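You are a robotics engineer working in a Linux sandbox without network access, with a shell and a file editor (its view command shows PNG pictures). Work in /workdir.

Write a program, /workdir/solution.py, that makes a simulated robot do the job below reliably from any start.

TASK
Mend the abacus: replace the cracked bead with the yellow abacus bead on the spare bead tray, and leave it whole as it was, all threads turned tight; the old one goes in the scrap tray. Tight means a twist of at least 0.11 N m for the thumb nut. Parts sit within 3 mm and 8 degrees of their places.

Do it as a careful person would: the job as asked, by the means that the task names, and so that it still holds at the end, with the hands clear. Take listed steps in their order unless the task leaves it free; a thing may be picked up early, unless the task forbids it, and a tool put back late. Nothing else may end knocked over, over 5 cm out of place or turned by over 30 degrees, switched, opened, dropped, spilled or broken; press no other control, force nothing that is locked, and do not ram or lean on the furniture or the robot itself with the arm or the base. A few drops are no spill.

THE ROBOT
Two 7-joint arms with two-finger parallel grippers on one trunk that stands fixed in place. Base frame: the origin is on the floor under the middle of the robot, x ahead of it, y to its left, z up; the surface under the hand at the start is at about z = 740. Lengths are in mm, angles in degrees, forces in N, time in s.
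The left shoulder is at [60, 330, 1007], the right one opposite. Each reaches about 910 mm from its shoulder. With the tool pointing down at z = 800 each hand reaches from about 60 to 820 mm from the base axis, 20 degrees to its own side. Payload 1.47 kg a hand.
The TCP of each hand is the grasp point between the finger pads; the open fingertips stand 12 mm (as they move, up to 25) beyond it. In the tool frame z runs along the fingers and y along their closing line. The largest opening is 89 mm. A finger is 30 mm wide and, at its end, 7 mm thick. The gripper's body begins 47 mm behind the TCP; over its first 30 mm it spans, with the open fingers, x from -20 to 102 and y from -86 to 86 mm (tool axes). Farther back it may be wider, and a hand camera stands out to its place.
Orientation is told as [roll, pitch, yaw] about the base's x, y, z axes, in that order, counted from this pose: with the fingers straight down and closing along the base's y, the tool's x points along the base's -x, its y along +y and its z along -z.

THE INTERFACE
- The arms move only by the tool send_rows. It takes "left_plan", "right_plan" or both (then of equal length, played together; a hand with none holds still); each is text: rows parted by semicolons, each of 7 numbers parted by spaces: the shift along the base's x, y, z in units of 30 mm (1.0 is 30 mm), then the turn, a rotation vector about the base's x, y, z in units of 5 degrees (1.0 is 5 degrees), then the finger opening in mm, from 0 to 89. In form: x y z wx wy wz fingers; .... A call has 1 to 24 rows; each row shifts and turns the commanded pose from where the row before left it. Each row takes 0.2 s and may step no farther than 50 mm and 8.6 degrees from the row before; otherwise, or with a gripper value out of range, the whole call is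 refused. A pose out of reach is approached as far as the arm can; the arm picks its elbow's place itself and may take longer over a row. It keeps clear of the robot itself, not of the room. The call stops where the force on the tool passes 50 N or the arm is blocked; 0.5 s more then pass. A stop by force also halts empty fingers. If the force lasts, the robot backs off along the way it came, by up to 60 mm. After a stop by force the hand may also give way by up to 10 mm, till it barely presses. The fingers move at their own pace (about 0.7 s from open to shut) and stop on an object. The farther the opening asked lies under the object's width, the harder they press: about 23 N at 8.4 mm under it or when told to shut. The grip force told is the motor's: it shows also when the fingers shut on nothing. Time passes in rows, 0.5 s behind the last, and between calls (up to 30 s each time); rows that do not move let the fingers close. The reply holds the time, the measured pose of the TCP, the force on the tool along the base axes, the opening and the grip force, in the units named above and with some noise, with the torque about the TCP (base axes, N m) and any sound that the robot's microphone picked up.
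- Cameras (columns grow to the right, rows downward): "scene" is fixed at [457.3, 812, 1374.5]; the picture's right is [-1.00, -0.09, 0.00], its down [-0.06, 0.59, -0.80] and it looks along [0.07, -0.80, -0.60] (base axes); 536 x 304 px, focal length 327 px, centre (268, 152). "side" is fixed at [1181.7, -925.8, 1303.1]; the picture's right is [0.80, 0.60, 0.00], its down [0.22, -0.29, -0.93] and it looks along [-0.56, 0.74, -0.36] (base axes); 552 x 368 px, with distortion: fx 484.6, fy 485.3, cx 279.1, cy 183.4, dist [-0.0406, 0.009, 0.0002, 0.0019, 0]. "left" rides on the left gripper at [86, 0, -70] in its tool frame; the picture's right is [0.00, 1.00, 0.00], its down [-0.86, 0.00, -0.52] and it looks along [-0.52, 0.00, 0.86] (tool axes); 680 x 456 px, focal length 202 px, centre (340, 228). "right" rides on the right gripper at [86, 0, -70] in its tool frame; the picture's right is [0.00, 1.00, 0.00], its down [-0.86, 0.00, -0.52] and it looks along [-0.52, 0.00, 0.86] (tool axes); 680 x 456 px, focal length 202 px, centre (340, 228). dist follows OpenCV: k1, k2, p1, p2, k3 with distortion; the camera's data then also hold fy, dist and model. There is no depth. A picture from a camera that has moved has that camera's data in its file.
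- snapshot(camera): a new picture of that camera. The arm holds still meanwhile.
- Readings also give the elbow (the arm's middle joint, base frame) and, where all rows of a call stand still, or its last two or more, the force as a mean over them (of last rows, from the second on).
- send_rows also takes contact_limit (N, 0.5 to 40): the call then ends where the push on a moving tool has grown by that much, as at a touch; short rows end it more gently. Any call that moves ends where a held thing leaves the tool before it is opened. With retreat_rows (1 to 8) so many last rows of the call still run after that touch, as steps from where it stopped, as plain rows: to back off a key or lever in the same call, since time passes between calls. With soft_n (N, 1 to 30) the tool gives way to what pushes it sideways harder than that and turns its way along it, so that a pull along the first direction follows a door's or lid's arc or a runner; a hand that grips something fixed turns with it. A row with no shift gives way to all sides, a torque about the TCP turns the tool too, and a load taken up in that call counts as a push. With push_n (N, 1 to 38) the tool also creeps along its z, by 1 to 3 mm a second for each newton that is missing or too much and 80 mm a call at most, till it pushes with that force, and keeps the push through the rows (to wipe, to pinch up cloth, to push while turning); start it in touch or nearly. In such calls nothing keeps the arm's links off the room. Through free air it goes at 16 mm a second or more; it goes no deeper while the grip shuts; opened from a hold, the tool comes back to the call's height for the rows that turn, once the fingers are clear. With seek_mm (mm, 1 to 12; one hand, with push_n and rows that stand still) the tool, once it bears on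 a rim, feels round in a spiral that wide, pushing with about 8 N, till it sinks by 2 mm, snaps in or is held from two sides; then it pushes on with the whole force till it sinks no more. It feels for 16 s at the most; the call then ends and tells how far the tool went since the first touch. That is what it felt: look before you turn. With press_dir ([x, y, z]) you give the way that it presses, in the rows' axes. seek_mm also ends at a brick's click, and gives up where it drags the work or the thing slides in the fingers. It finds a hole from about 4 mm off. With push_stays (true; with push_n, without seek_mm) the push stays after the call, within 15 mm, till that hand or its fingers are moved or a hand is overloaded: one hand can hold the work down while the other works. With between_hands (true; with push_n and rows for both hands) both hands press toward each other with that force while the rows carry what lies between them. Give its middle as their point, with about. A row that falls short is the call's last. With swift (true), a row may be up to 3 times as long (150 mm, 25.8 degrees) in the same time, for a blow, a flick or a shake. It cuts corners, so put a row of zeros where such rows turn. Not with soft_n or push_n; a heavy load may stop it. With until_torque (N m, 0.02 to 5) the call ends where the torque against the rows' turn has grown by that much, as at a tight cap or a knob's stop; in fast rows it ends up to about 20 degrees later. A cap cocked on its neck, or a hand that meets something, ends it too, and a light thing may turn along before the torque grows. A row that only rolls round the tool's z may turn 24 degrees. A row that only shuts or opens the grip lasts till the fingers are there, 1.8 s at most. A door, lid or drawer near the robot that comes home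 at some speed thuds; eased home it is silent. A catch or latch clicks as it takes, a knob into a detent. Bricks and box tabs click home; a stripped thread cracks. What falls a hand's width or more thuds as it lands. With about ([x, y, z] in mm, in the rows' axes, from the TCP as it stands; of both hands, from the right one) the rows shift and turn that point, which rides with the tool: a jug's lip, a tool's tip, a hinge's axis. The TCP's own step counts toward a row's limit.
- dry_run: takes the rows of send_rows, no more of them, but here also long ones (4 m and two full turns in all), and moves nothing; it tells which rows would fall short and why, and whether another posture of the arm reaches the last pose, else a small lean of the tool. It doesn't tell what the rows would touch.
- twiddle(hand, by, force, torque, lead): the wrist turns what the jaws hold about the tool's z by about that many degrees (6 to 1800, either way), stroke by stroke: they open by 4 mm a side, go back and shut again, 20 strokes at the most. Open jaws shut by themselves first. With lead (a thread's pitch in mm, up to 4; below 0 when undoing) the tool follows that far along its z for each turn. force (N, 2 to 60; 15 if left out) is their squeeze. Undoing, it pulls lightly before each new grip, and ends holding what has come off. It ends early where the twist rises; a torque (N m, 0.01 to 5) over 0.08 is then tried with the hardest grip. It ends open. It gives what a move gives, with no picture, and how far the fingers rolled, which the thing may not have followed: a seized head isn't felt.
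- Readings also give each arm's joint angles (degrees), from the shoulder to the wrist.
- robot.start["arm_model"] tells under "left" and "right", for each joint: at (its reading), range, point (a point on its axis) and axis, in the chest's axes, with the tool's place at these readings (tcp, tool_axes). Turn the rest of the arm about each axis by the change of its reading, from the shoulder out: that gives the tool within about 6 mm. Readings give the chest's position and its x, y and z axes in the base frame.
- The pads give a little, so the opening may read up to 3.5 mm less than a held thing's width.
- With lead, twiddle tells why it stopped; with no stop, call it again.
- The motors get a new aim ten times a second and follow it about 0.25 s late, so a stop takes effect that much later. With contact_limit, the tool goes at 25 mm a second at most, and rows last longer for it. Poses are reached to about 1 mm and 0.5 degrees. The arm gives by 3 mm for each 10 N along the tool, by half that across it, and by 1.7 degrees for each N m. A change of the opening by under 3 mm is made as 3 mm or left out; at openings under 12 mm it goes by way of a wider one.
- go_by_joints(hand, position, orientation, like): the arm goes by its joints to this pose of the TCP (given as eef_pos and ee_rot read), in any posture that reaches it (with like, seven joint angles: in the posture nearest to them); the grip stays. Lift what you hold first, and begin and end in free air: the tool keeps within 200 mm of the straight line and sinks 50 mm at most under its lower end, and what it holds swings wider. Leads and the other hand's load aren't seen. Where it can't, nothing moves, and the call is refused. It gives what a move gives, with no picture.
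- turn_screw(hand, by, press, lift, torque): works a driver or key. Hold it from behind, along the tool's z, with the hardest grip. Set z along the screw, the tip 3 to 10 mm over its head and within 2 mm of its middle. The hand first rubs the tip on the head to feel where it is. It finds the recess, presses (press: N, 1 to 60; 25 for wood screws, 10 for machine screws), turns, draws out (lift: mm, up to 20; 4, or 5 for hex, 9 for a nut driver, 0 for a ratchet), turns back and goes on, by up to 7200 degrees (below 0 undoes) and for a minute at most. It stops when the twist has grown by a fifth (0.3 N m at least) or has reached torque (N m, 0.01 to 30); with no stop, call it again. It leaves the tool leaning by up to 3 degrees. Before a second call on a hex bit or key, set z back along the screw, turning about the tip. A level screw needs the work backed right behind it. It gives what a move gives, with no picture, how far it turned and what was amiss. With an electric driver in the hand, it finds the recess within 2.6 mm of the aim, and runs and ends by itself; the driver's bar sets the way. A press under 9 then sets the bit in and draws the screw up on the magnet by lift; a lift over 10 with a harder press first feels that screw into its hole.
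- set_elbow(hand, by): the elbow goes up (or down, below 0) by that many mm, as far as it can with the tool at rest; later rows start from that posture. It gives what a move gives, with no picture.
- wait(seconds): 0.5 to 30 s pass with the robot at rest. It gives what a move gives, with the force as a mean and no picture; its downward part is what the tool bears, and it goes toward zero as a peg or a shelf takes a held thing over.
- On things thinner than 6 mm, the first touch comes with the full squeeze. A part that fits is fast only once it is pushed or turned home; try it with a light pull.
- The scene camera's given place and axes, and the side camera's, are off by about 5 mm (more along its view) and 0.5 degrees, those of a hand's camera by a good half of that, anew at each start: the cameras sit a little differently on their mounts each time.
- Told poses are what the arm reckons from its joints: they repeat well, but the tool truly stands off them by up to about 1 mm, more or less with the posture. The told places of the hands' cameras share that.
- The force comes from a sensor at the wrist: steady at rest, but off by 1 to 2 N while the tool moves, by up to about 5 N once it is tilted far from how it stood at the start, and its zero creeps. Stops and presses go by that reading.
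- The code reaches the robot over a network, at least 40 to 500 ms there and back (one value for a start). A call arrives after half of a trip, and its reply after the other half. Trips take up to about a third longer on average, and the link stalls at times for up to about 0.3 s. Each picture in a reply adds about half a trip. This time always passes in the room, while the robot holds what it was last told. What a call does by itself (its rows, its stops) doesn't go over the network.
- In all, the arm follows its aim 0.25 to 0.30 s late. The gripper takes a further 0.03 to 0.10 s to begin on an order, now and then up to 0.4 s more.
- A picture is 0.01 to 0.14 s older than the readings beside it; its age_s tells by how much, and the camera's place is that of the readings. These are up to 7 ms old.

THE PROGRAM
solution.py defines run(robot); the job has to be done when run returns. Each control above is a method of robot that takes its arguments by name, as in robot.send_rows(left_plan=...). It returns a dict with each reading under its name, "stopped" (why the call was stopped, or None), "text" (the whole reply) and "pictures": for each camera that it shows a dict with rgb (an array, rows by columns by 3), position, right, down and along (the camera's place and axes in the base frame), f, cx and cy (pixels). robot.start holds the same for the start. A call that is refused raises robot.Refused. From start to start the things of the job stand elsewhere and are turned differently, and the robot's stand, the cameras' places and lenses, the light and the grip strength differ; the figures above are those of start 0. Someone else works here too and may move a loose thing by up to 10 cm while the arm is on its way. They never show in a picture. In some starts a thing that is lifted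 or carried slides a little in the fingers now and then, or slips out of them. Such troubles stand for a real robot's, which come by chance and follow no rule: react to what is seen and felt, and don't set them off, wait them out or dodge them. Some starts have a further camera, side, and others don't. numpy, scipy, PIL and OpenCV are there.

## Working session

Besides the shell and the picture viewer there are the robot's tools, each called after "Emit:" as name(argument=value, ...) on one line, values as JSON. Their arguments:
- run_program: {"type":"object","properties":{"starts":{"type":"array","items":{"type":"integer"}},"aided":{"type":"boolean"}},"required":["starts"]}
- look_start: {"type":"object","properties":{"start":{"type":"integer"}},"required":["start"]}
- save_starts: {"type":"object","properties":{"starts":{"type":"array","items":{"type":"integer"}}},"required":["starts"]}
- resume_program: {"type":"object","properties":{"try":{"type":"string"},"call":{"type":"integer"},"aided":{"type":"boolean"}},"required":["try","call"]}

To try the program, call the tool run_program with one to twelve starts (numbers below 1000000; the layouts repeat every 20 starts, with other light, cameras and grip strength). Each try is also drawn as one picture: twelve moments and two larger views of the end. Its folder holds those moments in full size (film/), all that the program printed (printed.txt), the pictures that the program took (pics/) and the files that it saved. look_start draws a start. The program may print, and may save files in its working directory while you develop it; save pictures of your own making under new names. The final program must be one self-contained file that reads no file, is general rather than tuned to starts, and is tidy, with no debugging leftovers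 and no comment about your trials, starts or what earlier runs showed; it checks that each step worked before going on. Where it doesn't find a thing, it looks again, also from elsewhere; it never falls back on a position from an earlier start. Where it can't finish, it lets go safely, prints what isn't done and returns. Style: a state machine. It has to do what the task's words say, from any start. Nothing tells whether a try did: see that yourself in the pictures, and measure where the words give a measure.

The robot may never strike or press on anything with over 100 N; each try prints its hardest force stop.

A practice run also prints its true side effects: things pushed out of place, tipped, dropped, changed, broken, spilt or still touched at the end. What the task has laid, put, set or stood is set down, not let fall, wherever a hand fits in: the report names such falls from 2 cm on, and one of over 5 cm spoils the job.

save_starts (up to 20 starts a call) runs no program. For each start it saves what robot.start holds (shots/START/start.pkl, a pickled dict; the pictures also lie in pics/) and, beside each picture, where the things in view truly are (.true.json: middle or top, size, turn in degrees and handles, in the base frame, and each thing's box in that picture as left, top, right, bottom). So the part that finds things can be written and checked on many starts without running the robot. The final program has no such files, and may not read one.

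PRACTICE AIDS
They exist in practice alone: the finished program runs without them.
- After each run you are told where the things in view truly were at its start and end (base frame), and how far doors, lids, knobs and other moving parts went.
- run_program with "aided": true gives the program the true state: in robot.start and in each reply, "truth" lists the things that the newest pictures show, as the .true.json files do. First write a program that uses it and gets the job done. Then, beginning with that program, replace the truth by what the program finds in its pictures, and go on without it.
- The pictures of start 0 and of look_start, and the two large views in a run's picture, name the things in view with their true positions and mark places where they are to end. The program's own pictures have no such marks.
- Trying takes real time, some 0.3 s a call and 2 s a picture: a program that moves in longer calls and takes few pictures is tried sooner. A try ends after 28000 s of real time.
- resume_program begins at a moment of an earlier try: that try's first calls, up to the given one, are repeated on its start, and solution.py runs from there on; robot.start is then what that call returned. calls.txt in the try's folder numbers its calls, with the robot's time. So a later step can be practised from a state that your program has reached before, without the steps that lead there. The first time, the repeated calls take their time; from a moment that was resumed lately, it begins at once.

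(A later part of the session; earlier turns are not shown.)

```bash
cd /workdir && sed -n 300,345p src/h_job.py; cat src/f_bench.py
```

```text
    def screw_down(self):
        nut = self.bench.nut
        self.use(self.choose(lambda arm: self.serves(arm, nut)))
        arm = self.arm
        self.grip_on_abacus(nut, arm.facing(self.bench.abacus.p) + WRIST_RANGE)
        for _ in range(MOST_STROKES):
            heading = arm.heading
            stopped = arm.roll(-STROKE, step=23.9 if self.undone > 2.5 * STROKE else 12.5, push_n=3, until_torque=0.08)
            self.wind_nut(arm.heading - heading)
            if stopped and self.tighten():
                self.wind_nut(-self.undone)
                self.let_go(nut, Place.ABACUS)
                self.tight = self.seated(nut, highest=1.6)
                if not self.tight:
                    raise Setback('the nut binds above the rail')
                return State.PLAN
            arm.relax()
            self.regrip_nut(arm.facing(arm.aim.p) + WRIST_RANGE - arm.heading)
        raise Setback('the nut does not get tight')

    def check(self):
        """Look the finished work over, then clear the hands away."""
        self.part = self.bench.cracked
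        self.check_scrap()
        self.arm.rest()
        print('The abacus is mended: the spare bead is on, the nut is tight and the cracked bead is in the scrap tray.')
        return State.DONE

    def recover(self):
        """Get the hand out of whatever it was doing."""
        arm = self.arm
        if not self.bench.held and arm.grip == 0:
            arm.fingers(self.part.seat_opening if self.part else 45)
        arm.aim = arm.pose
        top = TABLE + CLEAR_OF_RODS + 32
        if arm.aim.p[2] < top - 3 and not arm.slide(arm.within_reach(at_height(arm.aim.p, top), arm.heading, arm.tilt)):
            if self.bench.held and apart(arm.aim.p, self.bench.seat(self.bench.held)) < 25:
                self.let_go(self.bench.held, Place.ABACUS)
            raise Setback('the hand does not come free')
        arm.rise()
        if arm.awkward:
            arm.square_up(arm.aim.p)
        return State.PLAN

    def give_up(self):


# ---------------------------------------------------------------- what is known of the bench

NUT_SEAT, THREAD_LENGTH = RAIL_SEAT + BAR_HEIGHT, 6.5
CLEAR_OF_RODS = THREAD_TIP + 8


class Bench:
    """Where everything is, kept up to date from the pictures."""

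    def __init__(self):
        low_seat = BASE_TOP + 3 * BEAD_HEIGHT
        self.nut = Nut('thumb nut', nut_shape(), 'black', 0, NUT_SEAT)
        self.rail = Rail('top rail', bar_shape(3.6, 3.6), 'warm', 0, RAIL_SEAT)
        self.beam = Bar('beam', bar_shape(4.3, 7), 'pale', 0, BEAM_SEAT)
        self.reds = [RedBead(f'{name} red bead', bead_shape('red'), 'red', y, BEAM_SEAT + BAR_HEIGHT)
                     for name, y in (('first', ROD_PITCH), ('second', 0), ('third', -ROD_PITCH))]
        self.cracked = LowBead('cracked bead', bead_shape('yellow'), 'yellow', 0, low_seat)
        self.spare = LowBead('spare bead', bead_shape('yellow'), 'yellow', 0, low_seat, Place.UNKNOWN)
        self.upper_parts = [self.nut, self.rail, *self.reds, self.beam]
        self.parts = self.upper_parts + [self.cracked, self.spare]
        self.frame, self.bounds = frame_shape(), abacus_bounds()
        self.abacus = self.scrap_tray = None
        self.map = TableMap()

    def at(self, *places):
        return [part for part in self.parts if part.place in places]

    @property
    def held(self):
        return next(iter(self.at(Place.HAND)), None)

    def seat(self, part, height=None):
        return self.abacus(part.seat if height is None else at_height(part.seat, height))

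    def abacus_shape(self, without=None):
        return self.frame + [solid for part in self.at(Place.ABACUS) if part is not without for solid in part.on_seat()]

    def load(self, view):
        return [(part.shape, view.tool * part.in_hand) for part in self.at(Place.HAND)]

    def lying(self, without=None):
        return [(part.shape, part.pose) for part in self.at(Place.TABLE, Place.SCRAP_TRAY) if part is not without]

    def covers(self, view, without=None):
        return [(self.bounds, self.abacus)] + self.load(view) + self.lying(without)

    def chart(self, view):
        self.map.update(view, self.abacus, [(self.bounds, self.abacus)] + self.load(view), self.lying())

    def room(self, part=None, tray=None, abacus=True):
        """The free space for that part, with the places kept for the others taken."""
        outlines = [other.outline(other.pose if other.place is Place.TABLE else other.spot) for other in self.parts
                    if other is not part and (other.place is Place.TABLE or other.spot is not None)]
        if tray is None and self.scrap_tray is not None:
            outlines.append(self.scrap_tray + circle(60, 0, 0, 12))
        return self.map.room(self.abacus if abacus else None, outlines, tray)

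    def measure_abacus(self, view, rough=None):
        """Bring the abacus's pose up to date; tells whether the view shows it near the place expected."""
        shapes = [self.abacus_shape()]
        shapes += [shapes[0] + part.on_seat() for part in self.at(Place.UNKNOWN) if part.pose is not None]
        expected = rough or self.abacus
        start, covers = Pose.upright(at_height(expected.p, TABLE), expected.yaw), self.load(view)
        for searches in ([] if rough else [[(4, 2)]]) + [[(25, 7), (6, 2)]]:
            for shape in shapes:
                pose = start
                for reach, swing in searches:
                    pose = capture([view], shape, pose, reach, swing, covers)
                pose, share = fit([view], shape, pose, (5, 5, 1, 0, 0, 3), covers)
                if share > 0.6:
                    self.abacus = pose
                    return True
        return False

    def measure_held(self, view):
        """Bring the held part's pose in the hand up to date; any change but a slide downward has to show clearly."""
        part = self.held
        if part is None:
            return
        pose, doubt = view.tool * part.in_hand, (1, 2 if part.tilt else 0.5, 4, 1 + part.swing, 0, part.swing / 4)
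        found = fit([view], part.shape, pose, doubt)
        for enough, reach, axes in ((0.8, 10, (2, 3)), (0.6, 5, (1, 2, 3)), (0.6, 12, (1, 2, 3))):
            if found[1] < enough:
                rough = capture([view], part.shape, pose, reach, part.swing * reach / 5, axes=axes)
                other = fit([view], part.shape, rough, doubt)
                found = other if other[1] > found[1] + 0.1 else found
        unlikely = np.linalg.norm((found[0].p - pose.p).clip(min=(-np.inf, -np.inf, 0)))
        if found[1] > np.interp(unlikely, (1.5, 4), (0.45, 0.62)):
            part.in_hand = view.tool.inverse() * found[0]

    def refine(self, part, views, pose, reach):
        """The exact pose of a part that lies near that one, and how well the last view shows it.
        Its height can only be told from more than one view."""
        covers = self.covers(views[-1], without=part)
        pose = capture(views[-1:], part.shape, pose, reach, part.swing, covers)
        pose, _ = fit(views, part.shape, pose, (3, 3, 5 if views[1:] else 0.5, 0, 0, part.swing), covers)
        return pose, support(views[-1:], part.shape, pose, covers)

    def measure_lying(self, part, views, reach):
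        """Bring a lying part's pose up to date; tells whether the last view shows it near the place expected."""
        ray, found = part.pose.p - views[0].camera.p, (None, 0.0)
        for lift in (0, -12, 12, 24) if views[1:] else (0,):
            if found[1] < 0.7 and part.level + lift > TABLE - 5:
                other = self.refine(part, views, part.pose.shifted(ray * lift / ray[2]), reach)
                found = other if other[1] > found[1] else found
        if found[1] > 0.5:
            part.pose = found[0]
        return found[1] > 0.5

    def stances(self, part, view, rough, leans):
        """For each way in which the part may lie near that pose: how well the view shows it, its lean and its pose."""
        kept, options = part.lean, []
        for part.lean in leans:
            for yaw in range(0, 360, 30) if part.on_side else (0,):
                pose, share = self.refine(part, [view], rough.nudged([0, 0, 0, 0, 0, yaw]), 6)
                options.append((share - 0.08 * (part.lean != kept), part.lean, pose))
        part.lean = kept
        return options

    def sight(self, part, view, centre, reach, fallen=False):
        """Look for a part round that point; tells whether it was found.  The spare is first known by its white tray."""
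        yaw, covers, found = part.pose.yaw if part.pose else 0.0, self.covers(view, without=part), []
        for rough in part.search(view, Grid.around(centre, reach, 2.0), covers):
            level = part.level if part.pose is None or apart(rough.p, part.pose.p) < 10 else TABLE
            rough = Pose.upright(at_height(rough.p, level), yaw + wrap(rough.yaw - yaw, 180) * isinstance(part, Bar))
            options = self.stances(part, view, self.perched(part, rough), part.leans if fallen else [part.lean])
            share, lean, pose = max(options, key=itemgetter(0))
            ground = pose(circle(29, 0, 0))
            white = sample(view.colour('pale'), view.project(ground[view.shows(ground, covers)]))
            near = any(spare_reach(side, pose.p + 30 * UP, bearing(pose.p - shoulder), 35) > 0
                       for side, shoulder in SHOULDERS.items())
            whole = view.inside(view.project(ground)).all()
            on_tray = share > 0.75 and white.sum() > 0.65 * max(len(white), 12)
            if near and whole and (share > part.least_share if part.pose else on_tray):
                found.append((share - apart(pose.p, centre) / 5000, lean, pose))
        if found:
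            _, part.lean, part.pose = max(found, key=itemgetter(0))
            scrapped = part is self.cracked and apart(part.pose.p, self.scrap_tray) < 55
            part.place = Place.SCRAP_TRAY if scrapped else Place.TABLE
        return bool(found)

    def perched(self, part, pose):
        """That pose; but a red bead seen over the parked rail lies on it, and counts as turned like it."""
        rail = self.rail
        if part in self.reds and rail.place is Place.TABLE and all(abs(rail.pose.inverse()(pose.p)[:2]) < (14, 110)):
            return Pose(at_height(pose.p, rail.level + BAR_HEIGHT), rail.pose.R)
        return pose

    def sight_scrap_tray(self, view):
        found = search_scrap_tray(view, [(self.bounds, self.abacus)] + self.load(view))
        if found is not None:
            self.scrap_tray = found
        return found is not None

    def height_over_seat(self, part, view):
        """How far above its seat the view shows the part, or None if it is not there."""
        covers = [(self.abacus_shape(without=part), self.abacus)]
        heights = np.arange(-15, 11) * part.leeway / 6
        edge_sets = [Edges(view, part.shape, Pose(self.seat(part) + z * UP, self.abacus.R), 2, covers) for z in heights]
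        scores = [edges.nearest(np.zeros(len(edges.points)), 1.0)[1].sum() / max(len(edges.points), 8)
                  for edges in edge_sets]
        best = int(np.argmax(scores))
        agree = edge_sets[best].agreement()
        return float(heights[best]) if agree.sum() > 0.5 * max(len(agree), 8) else None
```

```bash
cd /workdir && cat src/b_view.py
```

```text
# ---------------------------------------------------------------- pictures

def ramp(value, low, high):
    return np.clip((value - low) / (high - low), 0, 1)


def sample(image, pixels, outside=0.0):
    flat = np.clip(pixels.reshape(-1, 2), -9, 9999).astype(np.float32)
    count = len(flat)
    flat = np.vstack([flat, np.zeros((-count % 512 or 512 * (not count), 2), np.float32)]).reshape(-1, 512, 2)
    values = cv2.remap(image, flat, None, cv2.INTER_LINEAR, borderMode=cv2.BORDER_CONSTANT, borderValue=outside)
    return values.reshape(-1, *image.shape[2:])[:count].reshape(pixels.shape[:-1] + image.shape[2:])


def hidden_by(planes, eye, points, margin):
    """Which points have this convex solid, grown by margin, between themselves and the eye."""
    start = planes[:, :3] @ eye + planes[:, 3] - np.reshape(margin, (-1, 1))
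    slope = (points - eye) @ planes[:, :3].T
    slope[np.abs(slope) < 1e-9] = 1e-9
    cross = -start / slope
    enter = np.where(slope < 0, cross, 0).max(axis=1)
    leave = np.where(slope > 0, cross, 1).min(axis=1)
    return enter < np.minimum(leave, 1)


WOOD = np.array([190.0, 160.0, 117.0], np.float32)


def balanced(rgb):
    """Scaled so that the table has the same colour in every picture."""
    pixels = rgb[::3, ::3]
    r, g, b = cv2.split(pixels + 1)
    wood = (g > 70) & (r > 1.02 * g) & (r < 1.4 * g) & (g > 1.12 * b) & (g < 1.8 * b)
    return rgb * WOOD / np.median(pixels[wood], axis=0) if wood.mean() > 0.08 else rgb


class View:
    """A picture and its camera.  That of a hand also knows the tool, and how the camera sits on its mount."""

    def __init__(self, picture, mount=np.zeros(6), tool=None, gap=89.0):
        self.rgb = cv2.GaussianBlur(np.asarray(picture['rgb'], np.float32), (0, 0), 0.6)
        if tool is not None:
            self.rgb = balanced(self.rgb)
        self.told = Pose(picture['position'], np.column_stack([picture[k] for k in ('right', 'down', 'along')]))
        self.focal = np.array([picture['f'], picture.get('fy', picture['f'])], float)
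        self.centre = np.array([picture['cx'], picture['cy']], float) - 0.5
        self.dist = picture.get('dist')
        self.mount, self.tool, self.gap = mount, tool, gap
        self.colours = {}

    @property
    def camera(self):
        return self.told.nudged(self.mount)

    @cached_property
    def hand(self):
        return hand_shape(self.gap) if self.tool is not None else []

    def project(self, points, camera=None):
        """Pixels of points; what lies behind the camera lands outside the picture."""
        local = (camera or self.camera).inverse()(points)
        plane = local[..., :2] / np.maximum(local[..., 2:], 1.0)
        seen = (local[..., 2:] > 5) & (np.abs(plane).max(axis=-1, keepdims=True) < 2.5)
        if self.dist is not None:
            k1, k2, p1, p2 = self.dist[:4]
            x, y = plane[..., 0], plane[..., 1]
            r2 = x * x + y * y
            radial = 1 + k1 * r2 + k2 * r2 * r2
            plane = np.stack([x * radial + 2 * p1 * x * y + p2 * (r2 + 2 * x * x),
                              y * radial + p1 * (r2 + 2 * y * y) + 2 * p2 * x * y], axis=-1)
        return np.where(seen, self.centre + self.focal * plane, -999.0)

    def inside(self, pixels, border=1):
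        height, width = self.rgb.shape[:2]
        return (pixels.min(axis=-1) > border) & (pixels[..., 0] < width - 1 - border) \
            & (pixels[..., 1] < height - 1 - border)

    def shows(self, points, covers=()):
        """Which points are in the picture, and behind neither the hand nor the covers."""
        shown = self.inside(self.project(points), 3)
        for solids, placement in list(covers) + ([(self.hand, self.tool)] if self.hand else []):
            local, margin = placement.inverse(), 7.0 if solids is self.hand else 4.0
            for solid in solids:
                shown[shown] = ~hidden_by(solid.planes, local(self.camera.p), local(points[shown]), margin)
        return shown

    def colour(self, name):
        """How much each pixel looks like that colour, from 0 to 1."""
        if name not in self.colours:
            r, g, b = cv2.split(self.rgb + 4)
            top, low = np.maximum(np.maximum(r, g), b), np.minimum(np.minimum(r, g), b)
            self.colours[name] = {
                'red': lambda: ramp(r / np.maximum(g, b), 1.6, 2.2),
                'green': lambda: ramp(g / np.maximum(r, b), 1.08, 1.35),
                'blue': lambda: ramp(b / np.maximum(r, g), 1.1, 1.45),
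                'yellow': lambda: ramp(g * g / (r * b), 1.4, 1.8) * ramp(g / r, 0.6, 0.7) * ramp(g / r, 1.1, 1.0),
                'black': lambda: ramp(top, 130, 70) * ramp(top / low, 1.9, 1.5),
                'pale': lambda: ramp(g / b, 1.25, 1.15) * ramp(top, 50, 80),
                'warm': lambda: ramp(g / b, 1.15, 1.25),
                'grey': lambda: ramp(top / low, 1.4, 1.25),
                'bright': lambda: ramp(g / WOOD[1], 1.1, 1.2),
                'wood': lambda: ramp(np.abs(r / g - 1.16), 0.15, 0.09) * ramp(np.abs(g / b - 1.33), 0.29, 0.23)
                * ramp(g, 50, 70),
            }[name]().astype(np.float32)
        return self.colours[name]


# ---------------------------------------------------------------- fitting models to edges

def along_line(points, pixels, spacing=3.0):
    """Evenly spaced points on a polyline, with its normals in the picture."""
    steps = np.diff(pixels, axis=0)
    lengths = np.linalg.norm(steps, axis=1) + 1e-9
    ends = np.cumsum(lengths)
    count = int(ends[-1] / spacing)
    marks = (np.arange(count) + 0.5) * ends[-1] / max(count, 1)
    i = np.searchsorted(ends, marks)
    share = 1 - (ends[i] - marks) / lengths[i]
    return points[i] + share[:, None] * (points[i + 1] - points[i]), steps[i, ::-1] * [1, -1] / lengths[i, None]


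class Edges:
    """The visible edge points of a placed model, and the picture's edges that run beside them."""
    STEP = 0.5

    def __init__(self, view, shape, pose, span, covers=()):
        self.view = view
        self.points, self.normals, owners = self.outline(shape, pose)
        eye, world = view.camera.p, pose(self.points)
        self.pixels = view.project(world)
        keep = view.inside(self.pixels, 4)
        others = list(covers) + ([(view.hand, view.tool)] if view.hand else [])
        for solids, placement in [(shape, pose)] + others:
            local = placement.inverse()
            for index, solid in enumerate(solids):
                margin = np.where(owners[keep] == index, -0.3, 0.6) if solids is shape else 1.5
                keep[keep] = ~hidden_by(solid.planes, local(eye), local(world[keep]), margin)
        self.points, self.normals, self.pixels = self.points[keep], self.normals[keep], self.pixels[keep]
        self.owners = owners[keep]
        self.offsets = np.arange(-span - 0.5, span + 0.6, self.STEP)
        self.contrast, self.strength = self.profiles(np.array([str(solid.colour) for solid in shape])[self.owners])

    def outline(self, shape, pose):
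        found = [(np.zeros((0, 3)), np.zeros((0, 2)), np.zeros(0, int))]
        for index, solid in enumerate(shape):
            lines = solid.lines
            if solid.colour:
                pixels = self.view.project(pose(solid.corners))
                hull = cv2.convexHull(pixels.astype(np.float32), returnPoints=False).ravel()
                lines = [solid.corners[np.append(hull, hull[0])]] if pixels.min() > -900 else []
            for line in lines:
                if len(line) == 2:
                    line = np.linspace(line[0], line[1], 12)
                pixels = self.view.project(pose(line))
                seen = pixels[:, 0] > -900
                if seen.sum() > 1:
                    points, normals = along_line(line[seen], pixels[seen])
                    found.append((points, normals, np.full(len(points), index)))
        return (np.concatenate(column) for column in zip(*found))

    def profiles(self, colours):
        """The contrast across each edge point, and how much it speaks for the model's edge (0 to 1)."""
        tangents = self.normals[:, ::-1] * [1, -1]
        across = lambda offsets: self.pixels[:, None] + offsets[:, None] * self.normals[:, None]
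        slope = sum(sample(self.view.rgb, across(self.offsets + 0.5) + side * tangents[:, None])
                    - sample(self.view.rgb, across(self.offsets - 0.5) + side * tangents[:, None])
                    for side in (-1, 0, 1)) / 3
        contrast = np.linalg.norm(slope, axis=-1) * self.view.inside(across(self.offsets), 2)
        strength = contrast ** 2 / (contrast ** 2 + 8.0 ** 2)
        for name in set(colours) - {'any', 'None'}:
            mine, image = colours == name, self.view.colour(name)
            drop = sample(image, across(self.offsets - 2)[mine]) - sample(image, across(self.offsets + 2)[mine])
            strength[mine] *= ramp(drop, 0.1, 0.4)
        return contrast, strength

    def moved(self, pose, camera=None):
        """How far the edge points lie off their first places, across the edges, with the model at pose."""
        return ((self.view.project(pose(self.points), camera) - self.pixels) * self.normals).sum(axis=1)

    @cached_property
    def peaks(self):
        """Offsets and strengths of the ridges of contrast."""
        left, mid, right = self.contrast[:, :-2], self.contrast[:, 1:-1], self.contrast[:, 2:]
        ridge = (mid >= left) & (mid > right)
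        shift = 0.5 * (right - left) / np.where(ridge, 2 * mid - left - right, 1e9)
        sharp = mid / np.maximum(self.contrast.max(axis=1, keepdims=True), 1e-6)
        return self.offsets[1:-1] + self.STEP * shift, self.strength[:, 1:-1] * ridge * np.sqrt(sharp)

    def nearest(self, moved, width):
        """The likeliest picture edge for each point: how far off it lies, and its weight."""
        offsets, strength = self.peaks
        miss = offsets - moved[:, None]
        weight = strength / (1 + (miss / width) ** 2) ** 2
        best = np.arange(len(moved)), weight.argmax(axis=1)
        return miss[best], weight[best]

    def agreement(self):
        """For each point, whether the picture has an edge there."""
        miss, weight = self.nearest(np.zeros(len(self.points)), 1.0)
        return (np.abs(miss) < 1.0) & (weight > 0.12)


def capture(views, shape, pose, reach, swing, covers=(), axes=(0, 1, 5)):
    """The best of all poses within reach (mm, along the first axes) and swing (degrees, about the last) of this one."""
    radius = max(np.abs(solid.corners[:, :2]).max() for solid in shape)
    steps = [np.linspace(-reach, reach, 21)] * (len(axes) - 1) + [np.linspace(-swing, swing, 13 if swing else 1)]
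    grid = np.stack(np.meshgrid(*steps), -1).reshape(-1, len(axes))
    score = np.zeros(len(grid))
    for view in views:
        scale = view.focal[0] / max(np.linalg.norm(view.camera.p - pose.p) - 150, 90)
        edges = Edges(view, shape, pose, int(min(30, 3 + scale * (reach + radius * np.radians(swing)))), covers)
        rates = np.array([edges.moved(pose.nudged(np.eye(6)[axis])) for axis in axes])
        offsets, strength = edges.peaks
        if not len(offsets):
            continue
        spread = max(1.5, scale * reach / 10) / Edges.STEP
        ridges = cv2.GaussianBlur(strength.astype(np.float32), (0, 0), spread, sigmaY=1e-3)
        bins = np.rint((grid @ rates - edges.offsets[1]) / Edges.STEP).astype(int)
        score += ridges[np.arange(len(ridges)), np.clip(bins, 0, ridges.shape[1] - 1)].sum(axis=1)
    return pose.nudged(grid[score.argmax()] @ np.eye(6)[list(axes)]) if score.any() else pose


def settle(edge_sets, place, doubt, start=None, widths=(2.0, 1.5, 1.0, 0.7, 0.5, 0.5)):
    """Robust least squares over the edge points.  place(values, view) gives the model's pose and the camera's;
    doubt is the spread that the values are expected to have round zero."""
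    values = np.zeros(len(doubt)) if start is None else np.array(start, float)
    free = np.flatnonzero(doubt)
    for width in widths:
        normal, gradient = np.diag(4.0 / doubt[free] ** 2), -4.0 * values[free] / doubt[free] ** 2
        for edges in edge_sets:
            moved = edges.moved(*place(values, edges.view))
            rates = np.array([edges.moved(*place(values + 0.01 * np.eye(len(values))[axis], edges.view)) - moved
                              for axis in free]) / 0.01
            miss, weight = edges.nearest(moved, width)
            normal += (rates * weight) @ rates.T
            gradient += (rates * weight) @ miss
        values[free] += np.linalg.solve(normal, gradient)
    return values


def fit(views, shape, pose, doubt, covers=()):
    """Refine a pose that is nearly right.  Also tells what share of the model's edges the pictures show."""
    values, doubt = np.zeros(6), np.array(doubt, float)
    for span in (5, 3):
        edge_sets = [Edges(view, shape, pose.nudged(values), span, covers) for view in views]
        values = settle(edge_sets, lambda step, view: (pose.nudged(step), None), doubt, values)
    pose = pose.nudged(values)
    return pose, support(views, shape, pose, covers)


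def support(views, shape, pose, covers=()):
    agree = np.concatenate([Edges(view, shape, pose, 2, covers).agreement() for view in views])
    return agree.sum() / max(len(agree), 8)


def calibrate(views, shape, pose):
    """Find how a hand's camera sits on its mount, from several views of one thing.  None if they disagree."""
    own = [fit([view], shape, capture([view], shape, pose, 8, 3), (5, 5, 3, 1, 1, 3)) for view in views]
    edge_sets = [Edges(view, shape, found, 2) for view, (found, share) in zip(views, own) if share > 0.5]
    if len(edge_sets) < 4:
        return None
    place = lambda values, view: (pose.nudged(values[:6]), view.told.nudged(values[6:]))
    doubt = np.array([20, 20, 1, 0, 0, 10, 4, 4, 4, 0.6, 0.6, 0.6])
    values = settle(edge_sets, place, doubt, widths=(20, 10, 5, 3, 2, 1, 0.7))
    for _ in range(2):
        for view in views:
            view.mount = values[6:]
        values = settle([Edges(view, shape, pose.nudged(values[:6]), 3) for view in views], place, doubt, values)
    pose = pose.nudged(values[:6])
    if min(support([view], shape, pose) for view in views) < 0.5:
        return None
    return values[6:], pose
```

```bash
cd /workdir && cat src/d_parts.py src/g_plan.py src/z_dev.py dev.py
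```

```text
# ---------------------------------------------------------------- the parts

TRAY_FLOOR = 4.0


class Place(Enum):
    ABACUS, HAND, TABLE, SCRAP_TRAY, UNKNOWN = range(5)


class Part:
    """A loose part.  Its frame has the origin in the middle of its foot; the fingers close along its x."""
    upright_tilt, toppled_tilt = 0.0, 0.0
    leans, middle = (0,), 0.0  # how far from upright a fall may leave it, and the height of its widest piece
    turns = (90.0, -90.0)      # the hand's headings against the abacus with which it can be gripped there
    leeway = 3.0               # how far above or below its seat a picture may show it
    least_share = 0.68         # how much of its edges a picture has to show
    stations = (0.0,)          # where along it the hand has to fit when it lies on the table

    def __init__(self, name, shape, colour, y, z, place=Place.ABACUS):
        self.name, self.colour, self.place = name, colour, place
        self.shapes, self.lean = {lean: toppled(shape, self.middle, lean) for lean in self.leans}, 0
        self.seat = np.array([0.0, y, z])
        self.pose = None      # where it was last known to lie
        self.in_hand = None   # its pose in the tool frame
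        self.spot = None      # the place on the table that is kept for it
        self.turn = None      # the one of its turns with which it was taken off

    @property
    def shape(self):
        return self.shapes[self.lean]

    @property
    def tilt(self):
        """How the hand leans to grip it."""
        return self.toppled_tilt if self.lean else self.upright_tilt

    @property
    def on_side(self):
        return 0 < self.lean < 180

    @property
    def swing(self):
        """How far its turn about the vertical is searched."""
        return 15.0 if self.on_side else 0.0

    @property
    def seat_opening(self):
        return self.opening

    @property
    def level(self):
        """The height of what it lies on."""
        return TABLE + TRAY_FLOOR if self.pose is None else self.pose.p[2]

    @property
    def bite(self):
        """How far it could slide down before it left the fingertips."""
        return (fingertip(self.width) - self.in_hand(self.shoulder * UP)[2]) / np.cos(np.radians(self.tilt))

    def on_seat(self):
        return [solid.moved(Pose(self.seat)) for solid in self.shapes[0]]

    def tcp(self, foot, heading):
        """Where the TCP has to be to grip it."""
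        return foot + (30 * UP - np.copysign(4.6, self.tilt) * towards(heading) if self.tilt else self.grip_height * UP)

    def hand_around(self, heading):
        """The open hand's points, from the part's foot."""
        return np.vstack([Pose(self.tcp(station * towards(heading), heading), tool_axes(heading, self.tilt))(
            hand_points(self.opening)) for station in self.stations])

    def outline(self, pose):
        """The room that it takes on the table."""
        return pose(circle(24, 0, 0, 12))

    def headings(self, pose):
        """The headings with which it can be taken from the table, and what speaks against each."""
        if self.on_side:
            return [(pose.yaw + 90, 0), (pose.yaw - 90, 30)]
        return [(heading, 0) for heading in np.arange(-180.0, 180.0, 15.0)]


class Nut(Part):
    width, shoulder, opening, grip_height = 27.6, NUT_HEIGHT, 44.0, 31.0
    leans, middle = (0, 68, 90, 180), 19.0

    def search(self, view, grid, covers):
        return search_round(view, grid, covers, self.colour, 14, self.level + 19)


class Bead(Part):
    width, shoulder, opening = 35.0, 12.8, 52.0
    leans, middle = (0, 90), BEAD_HEIGHT / 2

    def search(self, view, grid, covers):
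        return search_round(view, grid, covers, self.colour, 18, self.level + 9)


class RedBead(Bead):
    """It is gripped deeply, with the fingertips on either side of the bar that it lies on."""
    grip_height = 19.5

    def search(self, view, grid, covers):
        return [rough for level in (TABLE, TABLE + BAR_HEIGHT)
                for rough in search_round(view, grid, covers, self.colour, 18, level + 9)]

    def headings(self, pose):
        return Bar.headings(self, pose) if pose.p[2] > TABLE + BAR_HEIGHT / 2 else super().headings(pose)


class LowBead(Bead):
    """It sits so far down its rod that the hand has to lean, with the fingers between the neighbouring beads."""
    upright_tilt, seat_opening, leeway = 35.0, 41.7, 8.0
    turns = (0.0, 180.0)


class Bar(Part):
    width, shoulder, opening, grip_height, swing = 28.0, BAR_HEIGHT, 46.0, 26.0, 4.0

    def search(self, view, grid, covers):
        return search_bar(view, grid, covers, self.colour) + [self.pose]

    def outline(self, pose):
        fingers = box_corners((-32, 32), (min(self.stations) - 15, max(self.stations) + 15), (0,))
        return pose(np.vstack([box_corners((-14, 14), np.linspace(-110, 110, 15), (0,)), fingers]))

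    def headings(self, pose):
        return [(pose.yaw + 90, 0), (pose.yaw - 90, 15)]


class Rail(Bar):
    """While it lies on the table, the red beads are kept on it."""
    stations, least_share = (72.0, 25.0, -25.0), 0.8


# ---------------------------------------------------------------- choosing grips and places

def seat_heading(bench, arm, part):
    """The heading with which that arm serves the part's seat, or None."""
    foot, options = bench.seat(part, CLEAR_OF_RODS), []
    for turn_angle in part.turns:
        heading = arm.unwound(bench.abacus.yaw + turn_angle, foot)
        wound = abs(heading - arm.facing(foot))
        if wound < WRIST_RANGE - 15 - part.tilt and arm.reaches(part.tcp(foot, heading), heading, part.tilt):
            options.append((turn_angle != part.turn, wound, heading))
    return min(options)[2] if options else None


def table_heading(arm, part, pose, room, least=-np.inf):
    """The heading that leaves that arm's hand most room at a part lying there, or None."""
    options = []
    for heading, penalty in part.headings(pose):
        heading = arm.unwound(heading, pose.p)
        wound = abs(heading - arm.facing(pose.p))
        above = part.tcp(pose.p, heading) + 60 * UP
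        if wound < WRIST_RANGE - 15 - max(part.tilt, 0) and arm.reaches(above, heading, part.tilt):
            clearances = room.clearances(part.hand_around(heading), pose.p[None]).clip(max=25)
            if clearances.min() >= least:
                options.append((clearances.min() + clearances[1:].sum() / 2 - wound / 20 - penalty, heading))
    return max(options)[1] if options else None


def spot_clearance(part, room, places, heading):
    outline = part.outline(Pose.upright(np.zeros(3), heading - 90))
    return np.minimum(room.clearance(np.vstack([outline, part.hand_around(heading)]), places),
                      room.inland(outline, places) - 20)


def free_spot(bench, arms, part, room, least):
    """A place near the abacus where the first arm can set the part down and all can take it up, or None."""
    places, middle = Grid((250, 900), (-750, 950), 12.0).points(TABLE).reshape(-1, 3), np.zeros((1, 3))
    places = places[(room.clearance(middle, places) > 20) & (room.inland(middle, places) > 30)]
    headings, costs = np.arange(-135.0, 136.0, 15.0), []
    for arm in arms:
        away = places - SHOULDERS[arm.side]
        cost = np.full((len(headings), len(places)), np.inf)
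        for row, heading in zip(cost, headings):
            wound = np.abs(heading - bearing(away.T))
            stretch = np.min([spare_reach(arm.side, part.tcp(places + station * towards(heading), heading) + 60 * UP,
                                          heading, part.tilt) for station in part.stations], axis=0)
            usable = (wound < 100 - part.tilt) & (stretch > 35) & (np.hypot(*away.T[:2]) > 350 + 3 * part.tilt)
            if usable.any():
                clearance = spot_clearance(part, room, places[usable], heading)
                strain = wound[usable] / 10 + np.maximum(110 - stretch[usable], 0) / 5
                row[usable] = np.where(clearance > least, strain - 3 * np.minimum(clearance, 20), np.inf)
        costs.append(cost)
    total = costs[0] + sum(cost.min(axis=0) for cost in costs[1:]) \
        + np.linalg.norm(places - bench.abacus.p, axis=1) / 8 - np.minimum(room.inland(middle, places), 160) / 5
    if not np.isfinite(total).any():
        return None
    heading, place = np.unravel_index(total.argmin(), total.shape)
    return Pose.upright(places[place], headings[heading] - 90)


def tool_for(part, foot, heading):
    """The TCP, heading and tilt that stand the held part upright at foot, turned as that heading means it to be."""
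    up = part.in_hand.R[:, 2]
    tilt = np.degrees(np.arctan2(up[0], -up[2]))
    heading += wrap(heading - 90 - Pose(foot, tool_axes(heading, tilt) @ part.in_hand.R).yaw, 180)
    return foot - tool_axes(heading, tilt) @ part.in_hand.p, heading, tilt


def free_shift(bench, cost_of):
    """The cheapest shift of the abacus that ends on free table; cost_of prices an array of shifts."""
    shifts = Grid.around(np.zeros(2), 160, 4.0).points(0.0).reshape(-1, 3)
    base = box_corners((-40, 0, 40), np.linspace(-110, 110, 12), (0,)) @ bench.abacus.R.T
    room, places = bench.room(abacus=False), bench.abacus.p + shifts
    cost = np.where((room.clearance(base, places) > 6) & (room.inland(base, places) > 3), cost_of(shifts), np.inf)
    return shifts[cost.argmin()] if np.isfinite(cost).any() else None


# ---- development hooks
import pickle as _pk, time as _tm, traceback as _tb, builtins as _bi
LOG = []; TAG = ['']; NOTES = []; MOUNTS = {}; JOB = []; T0 = _tm.time()
_call = Link.call
def _logged(self, control, **arguments):
    t = _tm.time()
    if len(LOG) > 1300 or t - T0 > 6000: raise RuntimeError('dev budget')
    reply = _call(self, control, **arguments)
    pics = {c: {k: v for k, v in p.items() if k != 'rgb'} for c, p in reply.get('pictures', {}).items()}
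    bench = None
    if control == 'snapshot' and JOB:
        b = JOB[0].bench; P = lambda p: None if p is None else (p.p.copy(), p.R.copy())
        bench = dict(abacus=P(b.abacus), tray=b.scrap_tray, parts=[(p.place.name, P(p.pose), P(p.in_hand), p.seat.copy(), P(p.spot)) for p in b.parts])
    LOG.append(dict(control=control, args=arguments, reply={k: v for k, v in reply.items() if k != 'pictures' and not k.startswith(('left_', 'right_', 'chest'))}, pics=pics, tag=TAG[0], wall=_tm.time() - t, bench=bench,
                    read={k: v for k, v in self.readings.items() if k.startswith(('left_', 'right_', 'clock'))}, mounts=dict(MOUNTS)))
    if len(LOG) % 100 == 0: _save()
    return reply
Link.call = _logged
_look = Arm.look
def _looked(self):
    MOUNTS[self.side] = self.mount
    return _look(self)
Arm.look = _looked
def _save():
    _pk.dump(LOG, open('log.pkl', 'wb')); open('notes.txt', 'w').write('\n'.join(NOTES) + '\n')
def note(*a): NOTES.append('[%d %.0fs] ' % (len(LOG), LOG[-1]['read']['clock'] if LOG else 0) + ' '.join(map(str, a)))
def print(*a): note('PRINT', *a); _bi.print('[%d]' % len(LOG), TAG[0], *[str(x)[:160] for x in a])
np.set_printoptions(precision=1, suppress=True, linewidth=200)
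def _wrap_state(name):
    f = getattr(Job, name)
    def g(self):
        TAG[0] = name + ':' + (self.part.name if self.part else ''); note('==', TAG[0], self.arm and self.arm.side, 'wall %.0f' % (_tm.time() - T0))
        return f(self)
    setattr(Job, name, g)
for _s in State:
    if _s.name not in ('DONE', 'PLAN'): _wrap_state(_s.name.lower())
_fit = fit; LAST = [0]
def fit(*a, **k):
    r = _fit(*a, **k); LAST[0] = r[1]; return r
def _wrap(cls, name, show):
    f = getattr(cls, name)
    def g(self, *a, **k):
        r = f(self, *a, **k); t = show(self, a, r)
        if t is not None and t is not False and t is not np.False_: note('  ', name, t)
        return r
    setattr(cls, name, g)
_wrap(Bench, 'measure_abacus', lambda b, a, r: '%s %s %.1f s%.2f' % (r, b.abacus.p, b.abacus.yaw, LAST[0]) if b.abacus else r)
_wrap(Bench, 'measure_held', lambda b, a, r: b.held and '%s %s bite %.0f s%.2f' % (b.held.in_hand.p, Rotation.from_matrix(b.held.in_hand.R.T @ tool_axes(90, b.held.tilt).T).as_rotvec(degrees=True), b.held.bite, LAST[0]))
_wrap(Bench, 'refine', lambda b, a, r: r[1] > 0.4 + 0.45 * a[0].on_side * (a[3] == 6) and '%s %s %.1f s%.2f' % (a[0].name, r[0].p, r[0].yaw, r[1]))
_wrap(Bench, 'sight_scrap_tray', lambda b, a, r: b.scrap_tray if r else r)
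_wrap(Bench, 'height_over_seat', lambda b, a, r: (a[0].name, r))
_wrap(Job, 'calibrate_camera', lambda j, a, r: (j.arm.side, j.arm.mount.round(2).tolist(), j.bench.abacus.p))
_wrap(Job, 'lower_onto', lambda j, a, r: 'off %s F%s' % (j.arm.pose.p[2] - a[1], j.arm.read('contact_force')))
_wrap(Arm, 'feel', lambda m, a, r: '%s to %s at %s F%s' % (r, np.asarray(a[0]), m.pose.p, m.read('contact_force')))
_wrap(Arm, 'ease_down', lambda m, a, r: 'EASE at %s rot %s F%s' % (m.pose.p, m.read('ee_rot'), m.read('contact_force')))
_wrap(Arm, 'square_up', lambda m, a, r: 'SQUARE %s' % m.read('joint angles'))
_wrap(Job, 'nut_lifts', lambda j, a, r: 'LIFTS %s undone %.0f' % (r, j.undone))
_wrap(Arm, 'roll', lambda m, a, r: '%.0f %s at %s hd %.0f F%s Tz %.2f' % (a[0], r, m.pose.p, m.heading, m.read('contact_force'), m.read('wrist_torque')[2]))
def run(robot):
    JOB.append(Job(robot))
    try: JOB[0].run()
    except Exception: _bi.print(_tb.format_exc()[-900:])
    _bi.print('calls', len(LOG), 'clock', LOG[-1]['read']['clock'], 'wall %.0f' % (_tm.time() - T0)); _save()
import pickle,glob,json,os,sys,time
import numpy as np, cv2
exec(compile(''.join(open(f).read() for f in sorted(glob.glob('/workdir/src/[a-y]_*.py'))),'all','exec'))
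def toolpose(rd,h):
    return Pose(rd[h+'_eef_pos'],Rotation.from_euler('xyz',rd[h+'_ee_rot'],degrees=True).as_matrix()@np.diag([-1.,1,-1]))
def load(run,mount=np.zeros(6)):
    out=[]
    for s in pickle.load(open(f'/workdir/runs/{run}/shots.pkl','rb')):
        h=s['cam']; v=View(s['pic'],mount,toolpose(s['read'],h),s['read'][h+'_finger_gap']) if h in('left','right') else View(s['pic'])
        v.tag=s['tag']; v.read=s['read']; v.raw=s['pic']['rgb']; out.append(v)
    return out
def overlay(v,items,sc=3,pad=25,box=None,hand=False,text=''):
    im=cv2.resize(np.ascontiguousarray(getattr(v,'raw',v.rgb.astype('u1'))),None,fx=sc,fy=sc,interpolation=cv2.INTER_CUBIC); P=[]
    for it in items:
        e=Edges(v,it[0],it[1],2,*it[2:]); ok=e.agreement() if len(e.points) else []
        for p,o in zip(e.pixels,ok):
            cv2.circle(im,tuple(int(round(a)) for a in (p+.5)*sc-.5),1,(0,255,0) if o else (255,0,255),-1)
        P.append(e.pixels)
    if hand:
        for s in v.hand:
            px=v.project(v.tool(np.vstack([np.linspace(a,b,8) for a in s.corners for b in s.corners]))); px=px[px[:,0]>-900]
            if len(px): cv2.polylines(im,[cv2.convexHull(((px+.5)*sc).astype('i4'))],True,(0,255,255),1)
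    if box is None:
        P=np.vstack(P); 
        box=(max(0,P[:,0].min()-pad),max(0,P[:,1].min()-pad),P[:,0].max()+pad,P[:,1].max()+pad) if len(P) else (0,0,680,456)
    l,t,r,b=[int(a*sc) for a in box]; im=im[t:b,l:r].copy()
    cv2.putText(im,getattr(v,'tag','')+' '+text,(3,14),0,0.5,(0,255,255),1); return im
def sheet(ims,width=1900,name='a'):
    rows=[[]]; w=0
    for i in ims:
        i=i[:,:width]
        if w+i.shape[1]>width: rows.append([]); w=0
        rows[-1].append(i); w+=i.shape[1]
    H=[max(i.shape[0] for i in r) for r in rows]; W=np.zeros((sum(H),max(sum(i.shape[1] for i in r) for r in rows),3),'u1'); y=0
    for r,h in zip(rows,H):
        x=0
        for i in r: W[y:y+i.shape[0],x:x+i.shape[1]]=i if i.ndim==3 else i[...,None]; x+=i.shape[1]
        y+=h
    cv2.imwrite(f'/workdir/v/{name}.png',W[...,::-1])
def truth_abacus(rd):
    t=[t for t in rd['truth'] if t['name']=='abacus base'][0]
    return Pose.upright([*t['centre'][:2],740],t['yaw']+90)
np.set_printoptions(precision=2,suppress=True,linewidth=200)
def start_views(s):
    d=pickle.load(open(f'/workdir/shots/{s}/start.pkl','rb')); out={}
    for c,p in d['pictures'].items():
        v=View(p,np.zeros(6),toolpose(d,c),89) if c in('left','right') else View(p); v.raw=p['rgb']; v.tag=f'{s}{c}'; out[c]=v
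    T=[t for f in glob.glob(f'/workdir/shots/{s}/pics/*.true.json') for t in json.load(open(f))['things']]
    return out,T
sh=lambda S,y,z:[s.moved(Pose([0,y,z])) for s in S]
FULL=frame_shape()+bead_shape('yellow',0,78)+sh(bar_shape(4.3,7),0,BEAM_SEAT)+sum([bead_shape('red',y,126) for y in(-50,0,50)],[])+sh(bar_shape(3.6,3.6),0,RAIL_SEAT)+sh(nut_shape(),0,170)
def readlog(run): return pickle.load(open(f'/workdir/runs/{run}/log.pkl','rb'))
def logviews(run,tags=None,mount=None):
    L=readlog(run); F=sorted(glob.glob(f'/workdir/runs/{run}/pics/*.json'),key=lambda f:int(os.path.basename(f).split('_')[0])); M={}
    for f in F:
        j=json.load(open(f)); M[(tuple(np.round(j['position'],1)),j.get('age_s'))]=f[:-4]+'png'
    out=[]
    for n,k in enumerate(L):
        if k['control']!='snapshot' or (tags and not any(t in k['tag'] for t in tags)): continue
        for c,p in k['pics'].items():
            f=M.get((tuple(np.round(p['position'],1)),p.get('age_s')))
            if f is None: continue
            rgb=cv2.imread(f)[...,::-1]; p={**p,'rgb':rgb}
            v=View(p,k['mounts'].get(c,np.zeros(6)) if mount is None else mount,toolpose(k['read'],c),k['read'][c+'_finger_gap']) if c in('left','right') else View(p)
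            v.raw=rgb; v.tag=f"{n+1} {k['tag']}"; v.read=k['read']; v.n=n+1; out.append(v)
    return out
def bench_at(L,n):
    k=L[n-1]; b=Bench(); P=lambda t: None if t is None else Pose(*t); s=k['bench']
    b.abacus=P(s['abacus']); b.scrap_tray=s['tray']
    for p,(pl,pose,ih,seat,spot) in zip(b.parts,s['parts']):
        p.place=Place[pl]; p.pose=P(pose); p.in_hand=P(ih); p.seat=seat; p.spot=P(spot)
    return b
_VC={}
def shot(run,n):
    if run not in _VC:
        M={}
        for f in glob.glob(f'/workdir/runs/{run}/pics/*.json'):
            if f.endswith('true.json'): continue
            j=json.load(open(f)); M.setdefault((tuple(np.round(j['position'],1)),j.get('age_s')),[]).append(f[:-4]+'png')
        _VC[run]=(readlog(run),M)
    L,M=_VC[run]; k=L[n-1]
    (c,p),=k['pics'].items(); rgb=cv2.imread(sorted(M[(tuple(np.round(p['position'],1)),p.get('age_s'))])[0])[...,::-1]; p={**p,'rgb':rgb}
    v=View(p,k['mounts'].get(c,np.zeros(6)),toolpose(k['read'],c),k['read'][c+'_finger_gap']) if c in('left','right') else View(p)
    v.raw=rgb; v.tag=f"{run[-2:]}/{n} {k['tag']}"; v.read=k['read']; v.n=n; v.truth=k['reply'].get('truth')
    return v,bench_at(L,n)
def snaps(run,a=0,b=10**9):
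    if run not in _VC: shot(run,next(i+1 for i,k in enumerate(readlog(run)) if k['control']=='snapshot'))
    return [i+1 for i,k in enumerate(_VC[run][0]) if k['control']=='snapshot' and a<=i+1<=b]
def show(run,ns,sc=1,name='a',marks=True,box=(0,0,680,456),width=2100):
    ims=[]
    for n in ns:
        v,b=shot(run,n); it=[]
        if marks and v.tool is not None and b.abacus is not None: it=[(b.abacus_shape(),b.abacus,b.load(v))]+b.load(v)
        ims.append(overlay(v,it,sc,box=box,hand=marks and v.tool is not None))
    sheet(ims,width,name)
def mapim(b,sc=1.5,extra=()):
    Rm=b.room(); im=np.dstack([255-b.map.height*3]*3).astype('u1'); im[Rm.to_edge==0]=im[Rm.to_edge==0]//2+np.array([0,0,90],'u1'); im[Rm.to_things[198]==0]=(255,0,0)
    for p in b.parts:
        if p.spot is not None: b.map.grid.paint(im,p.outline(p.spot),(0,150,0))
    if b.scrap_tray is not None: b.map.grid.paint(im,b.scrap_tray+circle(8,0,0),(255,0,255))
    for pts in extra: b.map.grid.paint(im,pts,(255,150,0))
    return cv2.resize(np.ascontiguousarray(im.swapaxes(0,1)[::-1,::-1][20:200]),None,fx=sc,fy=sc)
def surveyed(run,upto=26):
    ns=snaps(run,0,upto); vb=[shot(run,n) for n in ns]; b=vb[-1][1]
    for v,bb in vb[1:]:
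        if v.tag.split()[1].startswith('survey'):
            v.mount=vb[-1][0].mount; b.chart(v)
    return b,[v for v,_ in vb]
```

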